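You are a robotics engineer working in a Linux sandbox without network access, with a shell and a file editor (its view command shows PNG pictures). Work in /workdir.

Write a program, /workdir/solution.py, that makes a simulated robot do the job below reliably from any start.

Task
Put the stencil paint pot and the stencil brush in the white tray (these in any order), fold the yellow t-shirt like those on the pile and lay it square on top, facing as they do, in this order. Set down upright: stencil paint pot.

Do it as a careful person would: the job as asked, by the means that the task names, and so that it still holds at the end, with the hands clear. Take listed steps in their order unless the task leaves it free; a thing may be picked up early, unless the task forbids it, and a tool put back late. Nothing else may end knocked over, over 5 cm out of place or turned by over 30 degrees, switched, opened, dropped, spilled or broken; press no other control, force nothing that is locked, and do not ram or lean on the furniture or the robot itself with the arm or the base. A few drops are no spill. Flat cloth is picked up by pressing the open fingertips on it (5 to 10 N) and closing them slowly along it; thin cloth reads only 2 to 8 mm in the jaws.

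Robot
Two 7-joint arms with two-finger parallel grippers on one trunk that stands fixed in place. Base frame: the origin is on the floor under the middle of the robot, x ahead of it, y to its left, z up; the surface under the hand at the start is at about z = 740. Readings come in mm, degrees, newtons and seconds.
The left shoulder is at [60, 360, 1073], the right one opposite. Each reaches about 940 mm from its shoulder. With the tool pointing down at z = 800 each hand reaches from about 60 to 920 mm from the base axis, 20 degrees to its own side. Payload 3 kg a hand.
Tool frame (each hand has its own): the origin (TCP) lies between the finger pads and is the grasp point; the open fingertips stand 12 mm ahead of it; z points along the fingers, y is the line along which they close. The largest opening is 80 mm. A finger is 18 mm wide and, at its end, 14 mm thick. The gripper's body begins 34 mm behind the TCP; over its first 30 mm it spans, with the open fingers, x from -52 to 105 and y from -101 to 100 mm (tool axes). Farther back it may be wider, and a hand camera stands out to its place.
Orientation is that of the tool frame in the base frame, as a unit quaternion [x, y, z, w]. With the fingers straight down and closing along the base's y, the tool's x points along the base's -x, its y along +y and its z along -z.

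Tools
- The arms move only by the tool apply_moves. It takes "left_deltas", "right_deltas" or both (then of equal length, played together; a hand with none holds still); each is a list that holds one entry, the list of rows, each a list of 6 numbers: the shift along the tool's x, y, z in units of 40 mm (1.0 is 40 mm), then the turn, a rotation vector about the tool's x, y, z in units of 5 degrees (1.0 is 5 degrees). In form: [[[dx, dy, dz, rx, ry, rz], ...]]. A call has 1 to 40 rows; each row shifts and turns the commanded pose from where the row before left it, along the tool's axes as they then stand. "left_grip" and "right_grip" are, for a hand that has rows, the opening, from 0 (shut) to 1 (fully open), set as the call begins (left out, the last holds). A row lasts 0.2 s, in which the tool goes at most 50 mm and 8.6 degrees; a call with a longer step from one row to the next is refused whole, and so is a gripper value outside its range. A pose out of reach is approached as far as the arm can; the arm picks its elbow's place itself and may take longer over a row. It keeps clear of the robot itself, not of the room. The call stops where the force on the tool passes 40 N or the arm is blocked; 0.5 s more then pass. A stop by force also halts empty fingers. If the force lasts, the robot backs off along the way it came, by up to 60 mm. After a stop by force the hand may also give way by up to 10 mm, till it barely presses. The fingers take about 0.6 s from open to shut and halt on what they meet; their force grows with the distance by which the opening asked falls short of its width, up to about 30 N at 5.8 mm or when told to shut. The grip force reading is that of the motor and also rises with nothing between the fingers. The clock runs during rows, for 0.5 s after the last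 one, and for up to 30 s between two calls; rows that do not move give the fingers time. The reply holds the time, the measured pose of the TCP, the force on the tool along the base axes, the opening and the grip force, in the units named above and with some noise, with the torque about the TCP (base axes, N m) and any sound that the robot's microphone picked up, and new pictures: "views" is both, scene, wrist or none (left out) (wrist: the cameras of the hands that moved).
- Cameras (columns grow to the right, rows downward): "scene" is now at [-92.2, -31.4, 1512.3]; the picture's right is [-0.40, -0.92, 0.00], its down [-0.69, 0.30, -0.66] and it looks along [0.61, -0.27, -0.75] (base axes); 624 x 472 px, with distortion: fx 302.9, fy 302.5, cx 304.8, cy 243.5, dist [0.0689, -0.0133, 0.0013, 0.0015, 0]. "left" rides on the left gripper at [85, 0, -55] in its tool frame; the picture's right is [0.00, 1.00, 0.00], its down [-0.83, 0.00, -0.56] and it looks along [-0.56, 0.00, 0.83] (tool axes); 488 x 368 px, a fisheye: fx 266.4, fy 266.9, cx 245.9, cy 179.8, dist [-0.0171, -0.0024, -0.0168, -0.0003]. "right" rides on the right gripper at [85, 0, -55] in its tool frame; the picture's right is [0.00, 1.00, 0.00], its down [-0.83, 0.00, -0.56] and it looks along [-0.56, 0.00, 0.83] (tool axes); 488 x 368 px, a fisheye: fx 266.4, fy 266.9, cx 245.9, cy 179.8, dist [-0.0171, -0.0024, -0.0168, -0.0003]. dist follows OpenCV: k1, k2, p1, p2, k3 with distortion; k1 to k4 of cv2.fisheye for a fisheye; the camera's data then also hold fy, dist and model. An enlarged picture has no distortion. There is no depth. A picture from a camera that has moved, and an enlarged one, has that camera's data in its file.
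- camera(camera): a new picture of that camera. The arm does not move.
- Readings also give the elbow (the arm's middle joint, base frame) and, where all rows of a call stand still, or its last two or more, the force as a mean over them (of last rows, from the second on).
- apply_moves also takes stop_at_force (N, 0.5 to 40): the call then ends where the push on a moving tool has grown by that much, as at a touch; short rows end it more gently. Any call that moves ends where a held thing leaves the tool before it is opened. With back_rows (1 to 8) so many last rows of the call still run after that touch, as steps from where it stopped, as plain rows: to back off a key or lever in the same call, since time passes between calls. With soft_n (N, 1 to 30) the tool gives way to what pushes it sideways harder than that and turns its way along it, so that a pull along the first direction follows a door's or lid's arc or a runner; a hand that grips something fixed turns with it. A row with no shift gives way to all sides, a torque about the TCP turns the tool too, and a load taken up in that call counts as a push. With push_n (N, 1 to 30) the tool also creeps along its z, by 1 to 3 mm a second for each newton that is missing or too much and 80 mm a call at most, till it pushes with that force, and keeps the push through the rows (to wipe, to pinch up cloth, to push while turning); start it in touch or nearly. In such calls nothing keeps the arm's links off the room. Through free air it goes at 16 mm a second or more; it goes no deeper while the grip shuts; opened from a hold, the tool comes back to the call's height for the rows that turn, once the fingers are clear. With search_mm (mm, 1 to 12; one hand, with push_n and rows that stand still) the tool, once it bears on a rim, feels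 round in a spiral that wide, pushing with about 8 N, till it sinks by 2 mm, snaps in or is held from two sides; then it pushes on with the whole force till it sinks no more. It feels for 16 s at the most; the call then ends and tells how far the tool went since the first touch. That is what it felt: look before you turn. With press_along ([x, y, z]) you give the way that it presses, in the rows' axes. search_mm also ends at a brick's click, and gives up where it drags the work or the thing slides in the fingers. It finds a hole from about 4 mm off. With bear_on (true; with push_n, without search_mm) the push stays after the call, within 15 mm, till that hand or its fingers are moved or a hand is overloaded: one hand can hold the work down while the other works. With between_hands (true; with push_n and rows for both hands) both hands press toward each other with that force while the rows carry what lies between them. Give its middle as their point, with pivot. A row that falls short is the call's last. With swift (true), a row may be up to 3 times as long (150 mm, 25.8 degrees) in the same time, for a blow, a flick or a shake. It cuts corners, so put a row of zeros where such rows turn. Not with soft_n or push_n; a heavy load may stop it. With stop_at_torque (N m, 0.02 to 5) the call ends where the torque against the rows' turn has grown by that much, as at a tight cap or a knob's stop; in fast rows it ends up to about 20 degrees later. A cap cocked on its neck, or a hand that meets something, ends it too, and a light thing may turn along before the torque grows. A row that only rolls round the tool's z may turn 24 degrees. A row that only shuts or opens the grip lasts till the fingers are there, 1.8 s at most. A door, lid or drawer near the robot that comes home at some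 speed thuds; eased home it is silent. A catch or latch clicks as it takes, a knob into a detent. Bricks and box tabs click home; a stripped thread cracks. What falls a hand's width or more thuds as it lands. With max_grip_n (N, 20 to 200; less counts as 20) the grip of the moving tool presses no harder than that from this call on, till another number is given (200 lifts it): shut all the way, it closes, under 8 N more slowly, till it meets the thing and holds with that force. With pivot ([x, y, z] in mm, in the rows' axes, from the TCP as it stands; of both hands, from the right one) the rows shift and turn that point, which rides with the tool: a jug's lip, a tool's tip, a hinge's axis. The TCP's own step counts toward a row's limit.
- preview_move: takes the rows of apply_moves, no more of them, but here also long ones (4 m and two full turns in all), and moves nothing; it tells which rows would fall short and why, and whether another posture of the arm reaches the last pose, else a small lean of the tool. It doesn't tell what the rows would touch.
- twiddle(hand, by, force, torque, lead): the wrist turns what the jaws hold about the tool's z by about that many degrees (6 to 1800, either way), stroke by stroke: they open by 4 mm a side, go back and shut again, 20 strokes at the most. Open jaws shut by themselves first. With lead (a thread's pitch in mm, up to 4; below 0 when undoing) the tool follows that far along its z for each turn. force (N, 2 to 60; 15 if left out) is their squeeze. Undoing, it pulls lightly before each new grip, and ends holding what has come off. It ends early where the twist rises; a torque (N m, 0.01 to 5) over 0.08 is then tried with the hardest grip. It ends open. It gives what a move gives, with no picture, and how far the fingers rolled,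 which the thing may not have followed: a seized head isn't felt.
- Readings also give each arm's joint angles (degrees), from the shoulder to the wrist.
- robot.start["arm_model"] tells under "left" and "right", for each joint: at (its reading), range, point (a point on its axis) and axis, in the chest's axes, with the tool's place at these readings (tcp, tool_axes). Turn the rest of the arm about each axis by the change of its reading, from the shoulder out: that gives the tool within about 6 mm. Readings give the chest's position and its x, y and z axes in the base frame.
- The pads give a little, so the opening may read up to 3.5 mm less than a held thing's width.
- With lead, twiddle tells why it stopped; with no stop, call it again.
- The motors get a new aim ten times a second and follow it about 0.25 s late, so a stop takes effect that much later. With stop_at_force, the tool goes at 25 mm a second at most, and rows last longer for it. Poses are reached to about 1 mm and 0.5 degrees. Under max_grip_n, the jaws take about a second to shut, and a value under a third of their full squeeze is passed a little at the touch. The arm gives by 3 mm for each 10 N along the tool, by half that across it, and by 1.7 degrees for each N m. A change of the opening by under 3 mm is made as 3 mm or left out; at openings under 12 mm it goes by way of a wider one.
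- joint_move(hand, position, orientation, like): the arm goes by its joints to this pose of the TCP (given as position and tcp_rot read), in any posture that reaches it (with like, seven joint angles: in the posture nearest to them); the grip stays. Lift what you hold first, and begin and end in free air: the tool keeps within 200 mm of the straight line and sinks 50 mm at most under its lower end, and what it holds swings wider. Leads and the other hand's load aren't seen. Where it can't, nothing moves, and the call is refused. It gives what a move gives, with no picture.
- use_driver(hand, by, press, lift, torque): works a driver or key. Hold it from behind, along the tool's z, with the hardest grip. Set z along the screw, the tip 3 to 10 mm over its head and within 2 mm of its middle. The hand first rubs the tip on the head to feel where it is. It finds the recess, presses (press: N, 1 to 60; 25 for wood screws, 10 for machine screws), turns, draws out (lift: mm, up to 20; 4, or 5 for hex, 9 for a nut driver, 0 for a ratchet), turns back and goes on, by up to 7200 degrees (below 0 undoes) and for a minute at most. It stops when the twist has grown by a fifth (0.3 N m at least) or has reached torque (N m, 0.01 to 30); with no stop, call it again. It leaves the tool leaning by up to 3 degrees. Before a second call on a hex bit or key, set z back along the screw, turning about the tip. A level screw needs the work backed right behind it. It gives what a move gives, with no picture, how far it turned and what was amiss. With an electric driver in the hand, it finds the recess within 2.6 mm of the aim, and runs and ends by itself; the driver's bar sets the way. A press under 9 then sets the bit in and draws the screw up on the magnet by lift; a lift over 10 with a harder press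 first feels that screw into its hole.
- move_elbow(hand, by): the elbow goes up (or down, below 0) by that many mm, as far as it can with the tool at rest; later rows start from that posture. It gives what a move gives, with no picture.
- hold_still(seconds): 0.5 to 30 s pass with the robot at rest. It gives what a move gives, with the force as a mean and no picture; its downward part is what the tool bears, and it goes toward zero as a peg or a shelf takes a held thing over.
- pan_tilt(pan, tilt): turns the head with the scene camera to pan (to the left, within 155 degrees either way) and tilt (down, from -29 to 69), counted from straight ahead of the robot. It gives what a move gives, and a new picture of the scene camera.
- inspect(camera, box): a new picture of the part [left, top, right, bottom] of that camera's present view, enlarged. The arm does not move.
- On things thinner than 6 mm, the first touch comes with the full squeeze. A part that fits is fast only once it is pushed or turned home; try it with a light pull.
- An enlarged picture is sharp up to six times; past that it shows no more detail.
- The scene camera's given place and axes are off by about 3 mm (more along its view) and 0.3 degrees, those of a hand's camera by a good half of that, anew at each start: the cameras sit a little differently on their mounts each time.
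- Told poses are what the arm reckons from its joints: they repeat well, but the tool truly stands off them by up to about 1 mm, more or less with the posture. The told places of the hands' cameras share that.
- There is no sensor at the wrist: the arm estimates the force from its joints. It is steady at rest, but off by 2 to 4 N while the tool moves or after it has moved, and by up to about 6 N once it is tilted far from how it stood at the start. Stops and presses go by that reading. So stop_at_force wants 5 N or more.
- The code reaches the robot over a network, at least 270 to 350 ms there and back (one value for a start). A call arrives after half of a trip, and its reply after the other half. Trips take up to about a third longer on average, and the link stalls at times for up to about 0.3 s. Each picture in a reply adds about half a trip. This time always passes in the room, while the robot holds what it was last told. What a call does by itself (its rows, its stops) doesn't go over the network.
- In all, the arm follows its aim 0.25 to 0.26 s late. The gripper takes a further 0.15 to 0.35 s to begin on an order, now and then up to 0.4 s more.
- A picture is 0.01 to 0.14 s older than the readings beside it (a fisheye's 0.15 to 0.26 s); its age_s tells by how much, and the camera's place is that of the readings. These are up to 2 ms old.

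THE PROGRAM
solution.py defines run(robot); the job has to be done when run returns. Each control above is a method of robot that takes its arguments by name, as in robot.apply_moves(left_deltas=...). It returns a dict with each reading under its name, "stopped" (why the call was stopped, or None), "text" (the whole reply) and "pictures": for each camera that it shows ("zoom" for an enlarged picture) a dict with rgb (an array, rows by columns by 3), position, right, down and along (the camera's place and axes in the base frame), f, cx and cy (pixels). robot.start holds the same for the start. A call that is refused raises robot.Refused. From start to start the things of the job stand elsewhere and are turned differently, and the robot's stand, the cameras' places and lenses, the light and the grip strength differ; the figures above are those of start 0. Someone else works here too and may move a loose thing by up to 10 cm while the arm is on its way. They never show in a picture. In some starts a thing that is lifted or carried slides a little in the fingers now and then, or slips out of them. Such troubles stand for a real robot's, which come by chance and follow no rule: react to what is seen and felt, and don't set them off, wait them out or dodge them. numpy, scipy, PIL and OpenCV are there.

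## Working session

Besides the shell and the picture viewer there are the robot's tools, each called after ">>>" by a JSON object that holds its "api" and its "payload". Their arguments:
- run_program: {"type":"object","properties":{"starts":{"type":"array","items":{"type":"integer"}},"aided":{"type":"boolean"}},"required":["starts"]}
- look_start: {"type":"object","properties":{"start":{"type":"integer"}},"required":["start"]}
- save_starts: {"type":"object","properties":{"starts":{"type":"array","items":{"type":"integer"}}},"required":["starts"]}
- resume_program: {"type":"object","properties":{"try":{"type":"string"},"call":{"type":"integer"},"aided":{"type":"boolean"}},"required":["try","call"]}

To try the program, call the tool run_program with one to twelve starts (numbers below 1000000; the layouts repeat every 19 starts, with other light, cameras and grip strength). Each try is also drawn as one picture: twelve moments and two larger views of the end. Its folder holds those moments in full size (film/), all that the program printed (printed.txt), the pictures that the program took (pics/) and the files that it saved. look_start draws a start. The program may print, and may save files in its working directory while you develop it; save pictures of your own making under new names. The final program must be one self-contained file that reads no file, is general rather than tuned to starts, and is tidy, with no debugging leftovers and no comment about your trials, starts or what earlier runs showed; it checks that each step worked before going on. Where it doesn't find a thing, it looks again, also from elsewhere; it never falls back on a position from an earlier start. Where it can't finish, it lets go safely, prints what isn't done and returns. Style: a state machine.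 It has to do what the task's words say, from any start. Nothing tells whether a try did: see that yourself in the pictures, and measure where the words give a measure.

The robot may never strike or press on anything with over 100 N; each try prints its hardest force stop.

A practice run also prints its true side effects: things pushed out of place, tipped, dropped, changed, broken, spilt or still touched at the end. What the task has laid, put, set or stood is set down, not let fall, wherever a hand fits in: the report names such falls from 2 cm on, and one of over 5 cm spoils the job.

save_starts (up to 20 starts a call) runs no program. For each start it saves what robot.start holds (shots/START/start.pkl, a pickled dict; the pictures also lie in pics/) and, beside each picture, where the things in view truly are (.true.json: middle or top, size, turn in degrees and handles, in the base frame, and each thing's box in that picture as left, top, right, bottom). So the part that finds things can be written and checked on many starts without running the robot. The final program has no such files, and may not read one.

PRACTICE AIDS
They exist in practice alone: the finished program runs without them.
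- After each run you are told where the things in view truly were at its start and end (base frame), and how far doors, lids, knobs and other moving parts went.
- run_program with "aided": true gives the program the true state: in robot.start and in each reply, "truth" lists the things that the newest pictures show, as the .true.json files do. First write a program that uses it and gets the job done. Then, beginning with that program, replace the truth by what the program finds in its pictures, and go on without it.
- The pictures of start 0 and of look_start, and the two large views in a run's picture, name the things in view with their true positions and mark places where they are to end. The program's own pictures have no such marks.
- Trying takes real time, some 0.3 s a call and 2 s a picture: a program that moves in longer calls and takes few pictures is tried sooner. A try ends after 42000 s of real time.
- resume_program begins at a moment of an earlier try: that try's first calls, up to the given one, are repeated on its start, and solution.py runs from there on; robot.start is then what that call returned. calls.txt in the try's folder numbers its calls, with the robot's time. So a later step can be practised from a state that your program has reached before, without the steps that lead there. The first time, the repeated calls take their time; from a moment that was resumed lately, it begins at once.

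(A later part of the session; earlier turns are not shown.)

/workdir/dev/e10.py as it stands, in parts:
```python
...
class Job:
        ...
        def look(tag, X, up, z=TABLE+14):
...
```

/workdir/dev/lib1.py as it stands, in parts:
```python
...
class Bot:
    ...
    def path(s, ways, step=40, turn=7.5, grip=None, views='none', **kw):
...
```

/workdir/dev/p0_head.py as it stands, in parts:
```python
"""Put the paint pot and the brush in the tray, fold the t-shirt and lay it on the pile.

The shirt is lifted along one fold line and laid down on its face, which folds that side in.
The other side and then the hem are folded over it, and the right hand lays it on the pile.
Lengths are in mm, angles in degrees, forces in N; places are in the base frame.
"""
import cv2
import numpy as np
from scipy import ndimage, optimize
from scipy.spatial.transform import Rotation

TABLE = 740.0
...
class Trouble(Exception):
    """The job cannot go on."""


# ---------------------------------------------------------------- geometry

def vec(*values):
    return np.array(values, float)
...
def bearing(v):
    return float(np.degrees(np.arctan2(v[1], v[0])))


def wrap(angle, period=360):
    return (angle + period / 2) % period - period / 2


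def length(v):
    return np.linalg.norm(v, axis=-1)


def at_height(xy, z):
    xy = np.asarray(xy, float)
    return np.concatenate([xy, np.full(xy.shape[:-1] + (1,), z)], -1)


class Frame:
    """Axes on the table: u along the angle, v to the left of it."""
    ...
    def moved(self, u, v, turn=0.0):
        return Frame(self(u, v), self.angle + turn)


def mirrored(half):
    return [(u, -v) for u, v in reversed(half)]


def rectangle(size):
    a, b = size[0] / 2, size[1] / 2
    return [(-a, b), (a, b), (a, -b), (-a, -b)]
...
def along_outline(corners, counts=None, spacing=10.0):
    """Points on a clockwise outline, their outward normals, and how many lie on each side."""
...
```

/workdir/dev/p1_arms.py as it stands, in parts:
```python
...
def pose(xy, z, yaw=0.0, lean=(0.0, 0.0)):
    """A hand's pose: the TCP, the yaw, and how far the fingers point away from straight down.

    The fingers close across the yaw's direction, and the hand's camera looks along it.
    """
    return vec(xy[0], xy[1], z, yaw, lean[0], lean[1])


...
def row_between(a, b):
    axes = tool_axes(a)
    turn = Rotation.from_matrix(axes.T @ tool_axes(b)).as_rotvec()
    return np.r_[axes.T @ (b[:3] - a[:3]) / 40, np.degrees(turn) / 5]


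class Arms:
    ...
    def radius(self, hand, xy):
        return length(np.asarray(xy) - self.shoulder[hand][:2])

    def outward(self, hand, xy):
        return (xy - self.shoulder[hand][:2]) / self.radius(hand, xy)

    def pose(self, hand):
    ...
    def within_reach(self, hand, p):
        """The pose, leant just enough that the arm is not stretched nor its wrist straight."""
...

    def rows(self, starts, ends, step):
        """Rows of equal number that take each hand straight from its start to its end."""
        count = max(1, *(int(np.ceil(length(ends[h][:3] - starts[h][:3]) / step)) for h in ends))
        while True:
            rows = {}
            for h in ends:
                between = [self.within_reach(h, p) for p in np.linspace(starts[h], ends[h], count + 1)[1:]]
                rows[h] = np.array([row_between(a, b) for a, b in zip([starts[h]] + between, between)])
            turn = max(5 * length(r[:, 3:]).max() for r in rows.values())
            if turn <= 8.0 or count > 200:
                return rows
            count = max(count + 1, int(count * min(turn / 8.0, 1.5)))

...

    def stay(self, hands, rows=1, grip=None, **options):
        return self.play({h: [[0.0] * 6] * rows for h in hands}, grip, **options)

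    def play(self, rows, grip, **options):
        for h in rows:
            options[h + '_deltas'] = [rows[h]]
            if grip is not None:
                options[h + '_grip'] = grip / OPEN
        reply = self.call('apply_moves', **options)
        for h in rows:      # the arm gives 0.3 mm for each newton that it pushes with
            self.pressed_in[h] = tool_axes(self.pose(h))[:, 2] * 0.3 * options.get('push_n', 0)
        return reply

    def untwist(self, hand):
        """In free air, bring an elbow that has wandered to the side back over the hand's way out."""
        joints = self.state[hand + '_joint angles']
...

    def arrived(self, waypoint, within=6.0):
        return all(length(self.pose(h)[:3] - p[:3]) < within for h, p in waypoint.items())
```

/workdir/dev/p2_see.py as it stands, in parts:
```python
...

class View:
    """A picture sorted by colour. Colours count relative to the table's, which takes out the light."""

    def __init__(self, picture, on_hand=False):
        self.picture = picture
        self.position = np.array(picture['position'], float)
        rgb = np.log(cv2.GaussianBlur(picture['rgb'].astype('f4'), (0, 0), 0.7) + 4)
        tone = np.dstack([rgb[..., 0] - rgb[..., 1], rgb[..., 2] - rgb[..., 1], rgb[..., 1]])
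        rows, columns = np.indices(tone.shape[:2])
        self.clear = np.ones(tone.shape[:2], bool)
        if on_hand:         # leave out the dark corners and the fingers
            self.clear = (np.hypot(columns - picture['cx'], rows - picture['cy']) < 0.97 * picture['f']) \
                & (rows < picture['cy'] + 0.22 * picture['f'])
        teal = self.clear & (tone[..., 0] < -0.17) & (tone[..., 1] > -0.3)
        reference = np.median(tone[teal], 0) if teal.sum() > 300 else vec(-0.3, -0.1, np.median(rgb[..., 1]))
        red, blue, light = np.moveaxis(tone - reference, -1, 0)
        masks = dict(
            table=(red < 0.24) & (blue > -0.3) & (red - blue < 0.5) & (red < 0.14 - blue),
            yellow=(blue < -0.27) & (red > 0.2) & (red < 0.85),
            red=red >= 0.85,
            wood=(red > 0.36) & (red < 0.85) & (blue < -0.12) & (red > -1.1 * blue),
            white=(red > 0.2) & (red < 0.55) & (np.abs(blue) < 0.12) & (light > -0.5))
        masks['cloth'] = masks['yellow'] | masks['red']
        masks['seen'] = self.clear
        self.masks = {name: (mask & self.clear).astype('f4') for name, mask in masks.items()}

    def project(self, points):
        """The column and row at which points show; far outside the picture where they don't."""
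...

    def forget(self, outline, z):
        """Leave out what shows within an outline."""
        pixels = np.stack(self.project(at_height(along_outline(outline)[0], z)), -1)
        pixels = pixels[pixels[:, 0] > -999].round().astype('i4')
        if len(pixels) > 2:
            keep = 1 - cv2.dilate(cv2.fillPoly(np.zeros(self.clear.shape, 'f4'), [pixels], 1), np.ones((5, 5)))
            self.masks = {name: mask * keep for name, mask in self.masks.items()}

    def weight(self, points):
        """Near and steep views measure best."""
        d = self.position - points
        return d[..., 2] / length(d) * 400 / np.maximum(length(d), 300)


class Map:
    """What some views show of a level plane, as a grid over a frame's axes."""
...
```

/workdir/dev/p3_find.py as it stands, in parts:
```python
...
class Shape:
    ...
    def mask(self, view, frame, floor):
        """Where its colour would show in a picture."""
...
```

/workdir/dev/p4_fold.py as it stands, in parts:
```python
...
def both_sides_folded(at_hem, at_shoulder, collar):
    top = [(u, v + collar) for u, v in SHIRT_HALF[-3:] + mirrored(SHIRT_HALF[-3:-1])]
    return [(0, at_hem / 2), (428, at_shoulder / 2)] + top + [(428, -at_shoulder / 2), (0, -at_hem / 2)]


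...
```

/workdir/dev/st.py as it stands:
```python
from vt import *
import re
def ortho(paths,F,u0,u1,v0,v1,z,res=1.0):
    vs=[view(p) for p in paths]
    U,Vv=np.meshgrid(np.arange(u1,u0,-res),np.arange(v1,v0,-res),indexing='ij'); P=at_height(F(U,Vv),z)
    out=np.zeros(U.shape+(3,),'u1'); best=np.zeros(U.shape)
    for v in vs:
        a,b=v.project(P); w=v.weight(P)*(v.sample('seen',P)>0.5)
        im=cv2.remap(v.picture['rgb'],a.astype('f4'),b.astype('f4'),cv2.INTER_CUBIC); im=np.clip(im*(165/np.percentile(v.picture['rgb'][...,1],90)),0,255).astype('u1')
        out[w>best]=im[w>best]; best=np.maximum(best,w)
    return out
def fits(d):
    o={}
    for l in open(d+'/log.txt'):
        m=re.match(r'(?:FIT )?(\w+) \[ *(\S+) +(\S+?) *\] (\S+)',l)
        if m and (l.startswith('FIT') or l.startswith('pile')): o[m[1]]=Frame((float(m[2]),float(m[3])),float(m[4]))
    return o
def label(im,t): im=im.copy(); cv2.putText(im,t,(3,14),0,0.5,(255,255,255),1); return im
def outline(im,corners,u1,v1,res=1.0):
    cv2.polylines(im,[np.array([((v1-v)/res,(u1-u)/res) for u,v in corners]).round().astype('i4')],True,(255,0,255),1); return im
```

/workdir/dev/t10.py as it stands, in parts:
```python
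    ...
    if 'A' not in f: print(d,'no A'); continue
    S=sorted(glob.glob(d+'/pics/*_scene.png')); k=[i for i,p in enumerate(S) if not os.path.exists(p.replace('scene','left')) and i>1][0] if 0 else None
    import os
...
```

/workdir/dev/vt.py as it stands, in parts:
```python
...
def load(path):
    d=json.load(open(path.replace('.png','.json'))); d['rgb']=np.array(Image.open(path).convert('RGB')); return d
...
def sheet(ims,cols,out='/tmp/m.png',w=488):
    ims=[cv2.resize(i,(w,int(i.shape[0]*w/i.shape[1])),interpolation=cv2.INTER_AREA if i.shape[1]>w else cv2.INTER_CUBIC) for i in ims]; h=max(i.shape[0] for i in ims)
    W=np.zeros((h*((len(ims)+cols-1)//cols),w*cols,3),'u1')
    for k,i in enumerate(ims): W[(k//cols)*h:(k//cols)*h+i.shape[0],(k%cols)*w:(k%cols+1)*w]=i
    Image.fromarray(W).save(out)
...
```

```bash
cd /workdir/runs; grep -B3 -A3 -E '^(hem done|pinched) t [0-9.]+ wall [0-9]+ stopped' 01[1-5]*/log.txt | grep -v ' shirt ' | sed -E 's/; the commanded pose is now the measured one//' | cut -c1-300; grep -E '^FIT B' 01[45]*/log.txt | sed -E 's/FIT B \[[^]]*\] \S+//' | awk '{print}' | tr '\n' ' ' | sed -E 's/\/log.txt://g; s/agree//g; s/ +/ /g'; cd ../dev; rm -f /tmp/m.png; cat > t18.py <<'E'
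from st import *
import os
ims=[]
for d in sorted(glob.glob('/workdir/runs/01[45]_start*')):
    f=fits(d); S=sorted(glob.glob(d+'/pics/*_scene.png'))
    S=[p for p in S if os.path.exists(p.replace('scene','left'))]
    p=S[-4] if d.endswith('xx') else S[-4]
    im=ortho([p.replace('scene','left'),p.replace('scene','right')],f['B'],-20,480,-140,140,747,1.7); outline(im,both_sides_folded(189,189,0),480,140,1.7)
    ims.append(label(im,d[-11:].replace('_start',' ')))
sheet(ims,12,w=165)
E
python3 t18.py
```

```text
013_start55/log.txt-variant carry T 20 130 5 13 back 40 turn 30 r 793.4 dth -40
013_start55/log.txt-pressed t 130.7 wall 2510 None | l [ 519.  331. 1050.  -85.    0.  -20.] F-0.2 gap 16.1 q56 [31.2, 62.2] | r [458. -52. 759.  33.   0.  -0.] F4.8 gap 43.9 q56 [-42.5, 23.5]
013_start55/log.txt:pinched t 132.5 wall 2639 stopped in row 3 (right hand): the held thing left the tool | l [ 519.  331. 1050.  -85.    0.  -20.] F0.7 gap 16.1 q56 [31.2, 62.2] | r [457. -50. 759.  33.   0.   0.] F1.8 gap 4.2 q56 [-42.4, 23.1]
013_start55/log.txt-   NOTE stopped in row 3 (right hand): the held thing left the tool
013_start55/log.txt-rolling t 136.9 wall 2932 None | l [ 519.  331. 1050.  -85.    0.  -20.] F1.5 gap 16.1 q56 [31.2, 62.2] | r [ 595. -205.  871.   63.   -9.    5.] F-2.6 gap 4.2 q56 [-23.4, 49.5]
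--
014_start57/log.txt-drag [-119.7    7.8] -1.9
014_start57/log.txt-hem over t 106.1 wall 2078 None | l [ 609. -164.  780. -152.   -3.    8.] F0.0 gap 3.3 q [ 18.  88.  71. -76.  86.] | r [ 480. -231.  780.   28.   -5.    9.] F0.9 gap 3.1 q [-22.  24.  32. -12.  17.]
014_start57/log.txt:hem done t 119.7 wall 2462 stopped in row 3 (left hand): the arm was blocked | l [ 484.  164. 1021.  -91.    0.   -6.] F1.1 gap 16.3 q [-70.  66. 106. -60.  78.] | r [ 478. -165.  970.   28.    0.    0.] F-1.9 gap 16.1 q [-23.  -9.  48.  10.  44.]
014_start57/log.txt-FIT package [ 510.6 -131. ] -60.1 [220.9 196.6] agree 0.96
014_start57/log.txt-untwisted t 128.0 wall 2476 None | l [ 4.830e+02  1.640e+02  1.022e+03 -9.100e+01  1.000e+00 -5.000e+00] F-0.1 gap 16.3 q [ 22. -12.   1.   7.  49.] | r [ 478. -165.  970.   28.    0.   -0.] F-0.3 gap 16.1 q [22. -6.  3.  0. 44.]
014_start57 [185.2 181.8 -1.1] 0.93 014_start58 [187.5 177.8 1.8] 0.97 014_start60 [189.4 182.6 3.3] 0.93 014_start61 [183.5 170.4 4.6] 1.00 014_start63 [186.2 181.4 45.4] 0.82 014_start64 [185.8 172.1 5.1] 0.92 014_start66 [184.4 181. -8.8] 0.90 014_start67 [187.6 189.4 2.2] 0.90 014_start69 [187.8 171.7 -26.2] 0.88 014_start70 [ 1.825e+02 1.820e+02 -1.000e-01] 0.97 014_start71 [184.5 192.1 -0.5] 0.93 014_start75 [184.8 185.6 -0.7] 0.92 015_start76 [185.4 192.5 -7.2] 0.97 015_start77 [184.7 178.5 8.5] 0.91 015_start78 [185.4 176.1 1. ] 0.98 015_start79 [187.7 191.7 3.4] 0.93 015_start80 [191.3 182.4 2. ] 0.94 015_start81 [172.8 177.6 -0.9] 1.00 015_start82 [187.5 197.5 -5.5] 0.97 015_start84 [185.2 187. -2.2] 0.97 015_start87 [182. 183. -3.1] 1.00 015_start90 [182.6 188.7 9.1] 0.88 015_start91 [178.8 186.8 14.1] 0.85 015_start94 [191.4 175.8 12.4] 0.87 
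```

View /tmp/m.png

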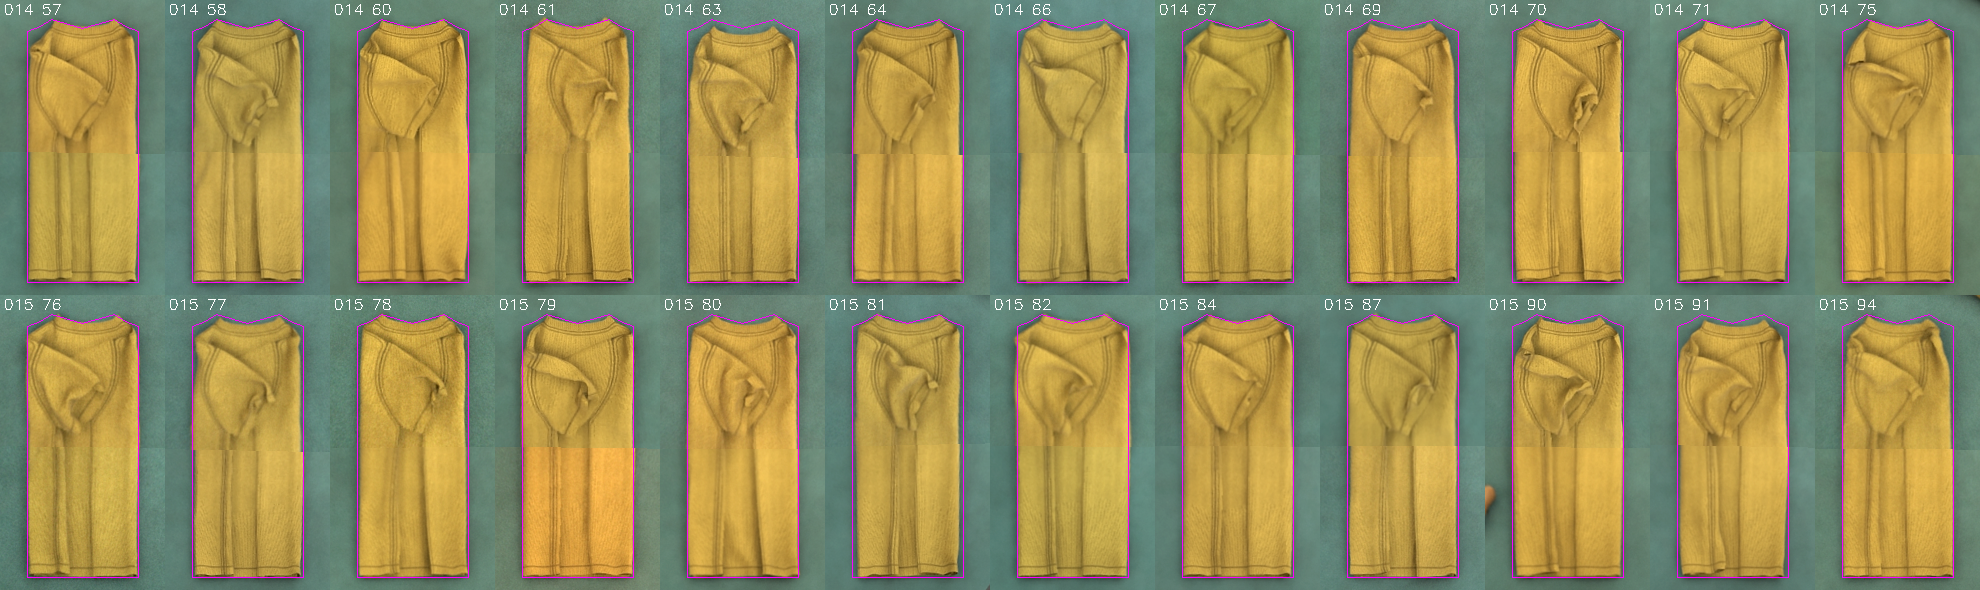

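```bash
cd /workdir/dev; cat kin.py; mkdir -p old; cp p*.py old/; python3 - <<'E'
s=open('p0_head.py').read()
a=s.index('import cv2')
s='''"""Put the paint pot and the brush in the tray, fold the t-shirt and lay it on the pile.

The shirt is lifted along one fold line and laid down on its face, which folds that side in.
The other side and then the hem are folded over it. The right hand takes the folded shirt by its
lower edge, turns it over and draws it onto the pile from the far side, so that the collar ends there.
Lengths are in mm, angles in degrees, forces in N; places are in the base frame.
"""
import copy

'''+s[a:]
s=s.replace('''    """The job cannot go on."""
''','''    """The job cannot go on."""


class Setback(Exception):
    """A step went wrong; the hands let go, and it is begun again with a fresh look."""
''')
s=s.replace('''def wrap(angle''','''def unit(v):
    return v / max(length(v), 1e-9)


def wrap(angle''')
s=s.replace('''        return Frame(self(u, v), self.angle + turn)
''','''        return Frame(self(u, v), self.angle + turn)

    def toward(self, other, share):
        return Frame(self.origin + share * (other.origin - self.origin),
                     self.angle + share * wrap(other.angle - self.angle))

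    def near(self, other, distance, turn, period=360):
        return length(other.origin - self.origin) < distance and abs(wrap(other.angle - self.angle, period)) < turn
''')
open('p0_head.py','w').write(s)

s=open('p1_arms.py').read()
a=s.index('    def rows(self'); b=s.index('    def stay(')
s=s[:a]+'''    def steps(self, start, end, step):
        """Poses, one for each row, that take the hands straight from one waypoint to the next."""
        count = max(1, *(int(np.ceil(length(end[h][:3] - start[h][:3]) / step)) for h in end))
        while True:
            steps = [{h: self.within_reach(h, start[h] + share * (end[h] - start[h])) for h in end}
                     for share in np.arange(1, count + 1) / count]
            turn = max(5 * length(row_between(a[h], b[h])[3:]) for a, b in zip([start] + steps, steps) for h in end)
            if turn <= 8.0 or count > 200:
                return steps
            count = max(count + 1, int(count * min(turn / 8.0, 1.5)))

    def move(self, *waypoints, step=45.0, grip=None, views='none', **options):
        """Go through waypoints, each a dict of poses by hand. The grip is the opening in mm."""
        hands = list(waypoints[0])
        path = [{h: self.pose(h) + np.r_[self.pressed_in[h], 0, 0, 0] for h in hands}]
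        for waypoint in waypoints:
            path += self.steps(path[-1], {h: self.within_reach(h, waypoint[h]) for h in hands}, step)
        if views != 'none':     # pictures are older than the readings, so the hands come to rest first
            path += path[-1:] * 2
        while True:
            rows = {h: [row_between(a[h], b[h]).tolist() for a, b in zip(path, path[1:41])] for h in hands}
            path = path[40:]
            reply = self.play(rows, grip, views='none' if len(path) > 1 else views, **options)
            if reply['stopped'] or len(path) <= 1:
                return reply

'''+s[b:]
s=s.replace('''* 0.3 * options.get('push_n', 0)
        return reply
''','''* 0.3 * options.get('push_n', 0)
        if reply['stopped'] and 'left the tool' not in reply['stopped'] and 'stop_at_force' not in options:
            raise Setback('the arm was ' + reply['stopped'])
        return reply
''')
s=s[:s.index("\n    def arrived")]
s=s.replace("return (xy - self.shoulder[hand][:2]) / self.radius(hand, xy)","return unit(xy - self.shoulder[hand][:2])")
open('p1_arms.py','w').write(s)

s=open('p2_see.py').read()
a=s.index('    def forget('); b=s.index('    def weight(')
s=s[:a]+'''    def without(self, outline, top):
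        """This view less what shows of a thing with that outline, from the table up to its top."""
        hidden = np.zeros(self.clear.shape, 'f4')
        for z in np.linspace(TABLE, top, 4):
            pixels = np.stack(self.project(at_height(along_outline(outline)[0], z)), -1)
            pixels = pixels[pixels[:, 0] > -999].round().astype('i4')
            if len(pixels) > 2:
                cv2.fillPoly(hidden, [pixels], 1)
        view = copy.copy(self)
        view.masks = {name: mask * (1 - cv2.dilate(hidden, np.ones((5, 5)))) for name, mask in self.masks.items()}
        return view

'''+s[b:]
s=s.replace("""        masks['cloth'] = masks['yellow']""","""        masks['wood'] &= convex_cover(masks['table'] & self.clear)     # the room has wood in it too
        masks['cloth'] = masks['yellow']""")
s=s.replace('''class View:''','''def convex_cover(mask):
    points = cv2.findNonZero(cv2.erode(mask.astype('u1'), np.ones((5, 5))))
    cover = np.zeros(mask.shape, 'u1')
    return (cover if points is None else cv2.fillConvexPoly(cover, cv2.convexHull(points), 1)) > 0


class View:''')
open('p2_see.py','w').write(s.rstrip()+'\n\n')
E
sed -i "s/v.forget(\(.*\),TABLE+3)/v=v.without(\1,TABLE+3)/" t15.py; OMP_NUM_THREADS=1 python3 t15.py | cut -c1-80
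```

```text
import numpy as np, pickle
from scipy.spatial.transform import Rotation as Rot
M=pickle.load(open('/workdir/shots/0/start.pkl','rb'))['arm_model']
CH=np.array([0,0,1073.])
def fk(h,q):
    m=M[h]; R=np.eye(3); t=np.zeros(3); pts=[]; ax=[]
    for p,a,d in zip(m['point'],m['axis'],np.array(q)-m['at']):
        p=R@np.array(p)+t; a=R@np.array(a); a/=np.linalg.norm(a); pts.append(p+CH); ax.append(a)
        Q=Rot.from_rotvec(a*np.radians(d)).as_matrix(); R=Q@R; t=Q@(t-p)+p
    return R@np.array(m['tcp'])+t+CH, R@np.array(m['tool_axes']).T, np.array(pts), np.array(ax)
def ik(h,q,p,R,it=30,null=0.0):
    q=np.array(q,float); lo,hi=np.array(M[h]['range']).T
    for _ in range(it):
        P,Q,pts,ax=fk(h,q); e=np.r_[(p-P)/300,Rot.from_matrix(R@Q.T).as_rotvec()]
        if np.abs(e).max()<1e-4: break
        J=np.vstack([np.cross(ax,P-pts).T/300,ax.T])
        dq=J.T@np.linalg.solve(J@J.T+1e-3*np.eye(6),e)
        q=np.clip(q+np.degrees(np.clip(dq,-.3,.3)),lo,hi)
    return q,np.linalg.norm(e[:3])*300
if __name__=='__main__':
    from lib1 import rot,P
    for lean in (0,15,-15):
      print('lean',lean)
      for z in (756,800,900,1000,1120):
        q=[0,10,0,120,0,45,0]; row=[]
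        for r in (820,800,780,740,600,500,440,400,360,330,300):
            q2,e=ik('right',[0,10,0,120,0,45,0],np.array([60+r,-360,z]),rot(P((0,0),0,0,(lean,0))),it=100)
            row.append(f'{r}:{q2[3]:.0f}/{q2[5]:.0f}'+('!' if e>1 else ''))
        print(z,*row)
19 scen tray 13.2 -0.8  7.6 13.8 left tray  4.2 -0.1 NONE  2.5 | near tray  2.3 
20 scen tray 10.3 -0.7  5.1  8.1 left tray  2.7  0.6  1.0  0.9 | near tray  1.6 
21 scen tray  6.9  0.4  2.4  2.6 left tray  4.0  0.4  2.7  1.0 | near tray  2.0 
22 scen tray 12.6  0.4  8.0  6.2 left tray  4.4  0.4  2.8  1.6 | near tray  5.7 
23 scen tray 12.8  0.5  9.5  6.4 left tray  4.1 -0.3  2.1  2.6 | near tray  1.1 
24 scen tray 15.0  0.9 13.8 12.4 left tray  1.5  0.2  1.9  1.2 | near tray  1.3 
25 scen tray  3.8  0.2  2.0  2.4 left tray  3.2  0.2  4.3  4.0 | near tray  0.9 
26 scen tray  8.4  0.9  4.0  9.5 left tray  2.0  0.4  1.5  1.0 | near tray  2.7 
27 scen tray 11.0  1.0  4.3  7.8 left tray  5.2  0.4  0.4  4.5 | near tray  7.0 
28 scen tray  8.0 -0.9  3.2  7.4 left tray  1.9 -0.3 LYING33.2  1.6 | near tray 
29 scen tray  6.9  1.5  6.2  6.8 left tray  2.6  0.4  1.9  2.7 | near tray  2.7 
30 scen tray  6.3 -1.1  7.7  6.1 left tray  3.8 -0.6  6.7  6.3 | near tray  3.7 
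```

```bash
cd /workdir/dev; cat > t19.py <<'E'
from st import *
import os
# roll check: share of cloth in bands behind the hand
from scipy.spatial.transform import Rotation
def hand_of(p):
    q=load(p); ax=np.array([q['right'],q['down'],q['along']]); y=ax[0]; x=-0.829*ax[1]-0.559*ax[2]; z=-0.559*ax[1]+0.829*ax[2]
    return np.array(q['position'])-85*x+55*z, y
for run,ss,k in (('013',(44,50,38,52,41,51,56,43,47,53,54),1),('015',(79,82,76,94,80,77,91,90,84),0)):
  for s in ss:
    d=f'/workdir/runs/{run}_start{s}'; Z=sorted(glob.glob(d+'/pics/*_zoom.png')); R=sorted(glob.glob(d+'/pics/*_right.png'))
    r=[p for p in R if p<Z[k]][-1]; tcp,y=hand_of(r); F=Frame(tcp[:2],bearing(-y))
    m=Map([view(r)],F,(-260,-60),(-60,40),TABLE+10,cell=4.0)
    print(run,s,tcp[2].round(),' '.join('%.1f'%(m['cloth'][i:i+5].sum()/max(m['seen'][i:i+5].sum(),1)) for i in range(0,50,5)),'seen %.2f'%m['seen'].mean())
# table edge
for s in range(19,31):
    v=view(f'/workdir/runs/007_start{s}/pics/002_scene.png'); m=Map([v],Frame((0,0),0),(100,450),(-200,330),TABLE,cell=5.0); t=m['table']>0.5
    print(s,m.u[t.argmax(0),0][::12])
E
python3 t19.py
```

```text
013 44 826.0 0.0 0.0 0.0 0.0 0.0 0.0 0.2 0.9 1.0 0.8 seen 1.00
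013 50 825.0 0.0 0.0 0.0 0.0 0.1 1.0 0.8 0.9 1.0 0.7 seen 1.00
013 38 825.0 0.0 0.0 0.0 0.0 0.1 0.8 0.8 1.0 1.0 1.0 seen 1.00
013 52 827.0 0.0 0.0 0.0 0.5 1.0 1.0 1.0 0.9 1.0 1.0 seen 1.00
013 41 825.0 0.0 0.0 0.0 0.0 0.5 1.0 1.0 1.0 0.8 1.0 seen 1.00
013 51 825.0 0.0 0.0 0.0 0.6 1.0 1.0 1.0 0.9 0.9 0.8 seen 1.00
013 56 826.0 0.0 0.0 0.0 0.4 1.0 1.0 1.0 0.9 0.9 1.0 seen 1.00
013 43 825.0 0.0 0.0 0.0 0.5 1.0 1.0 1.0 0.8 1.0 0.9 seen 1.00
013 47 825.0 0.0 0.0 0.1 0.7 1.0 1.0 1.0 0.8 1.0 0.7 seen 1.00
013 53 826.0 0.0 0.0 0.1 0.7 1.0 1.0 1.0 1.0 1.0 1.0 seen 1.00
013 54 826.0 0.0 0.0 0.2 0.9 1.0 1.0 0.9 0.9 0.9 0.7 seen 1.00
015 79 820.0 0.0 0.0 0.0 0.0 0.0 0.5 0.9 1.0 0.9 0.8 seen 1.00
015 82 820.0 0.0 0.0 0.0 1.0 1.0 1.0 1.0 1.0 1.0 0.9 seen 0.34
015 76 824.0 0.0 0.0 0.0 0.0 0.0 0.4 1.0 1.0 1.0 1.0 seen 0.35
015 94 820.0 0.0 0.0 0.0 0.0 0.0 0.1 0.7 0.9 1.0 1.0 seen 1.00
015 80 820.0 0.0 0.0 0.0 0.0 0.0 0.3 0.8 1.0 0.9 0.8 seen 1.00
015 77 820.0 0.0 0.0 0.0 0.0 0.0 0.2 0.7 0.9 1.0 0.9 seen 1.00
015 91 819.0 0.0 0.0 0.0 0.0 0.0 0.0 0.7 0.9 1.0 1.0 seen 1.00
015 90 818.0 0.0 0.0 0.0 0.2 0.8 1.0 1.0 1.0 0.9 0.9 seen 1.00
015 84 818.0 0.0 0.0 0.0 0.0 0.1 0.8 1.0 1.0 1.0 1.0 seen 1.00
19 [225. 220. 225. 225. 225. 225. 225. 225. 225.]
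20 [215. 215. 215. 215. 215. 215. 215. 215. 215.]
21 [215. 215. 220. 215. 215. 215. 220. 220. 220.]
22 [215. 215. 220. 220. 215. 220. 220. 220. 220.]
23 [220. 220. 220. 220. 220. 220. 220. 220. 220.]
24 [265. 265. 270. 265. 270. 265. 265. 270. 265.]
25 [215. 215. 215. 215. 215. 215. 215. 215. 215.]
26 [220. 220. 220. 220. 220. 220. 220. 220. 220.]
27 [270. 270. 270. 270. 265. 265. 265. 265. 265.]
28 [220. 220. 220. 220. 215. 220. 220. 220. 220.]
29 [220. 220. 220. 220. 220. 215. 220. 215. 215.]
30 [210. 215. 215. 210. 210. 210. 210. 210. 210.]
```

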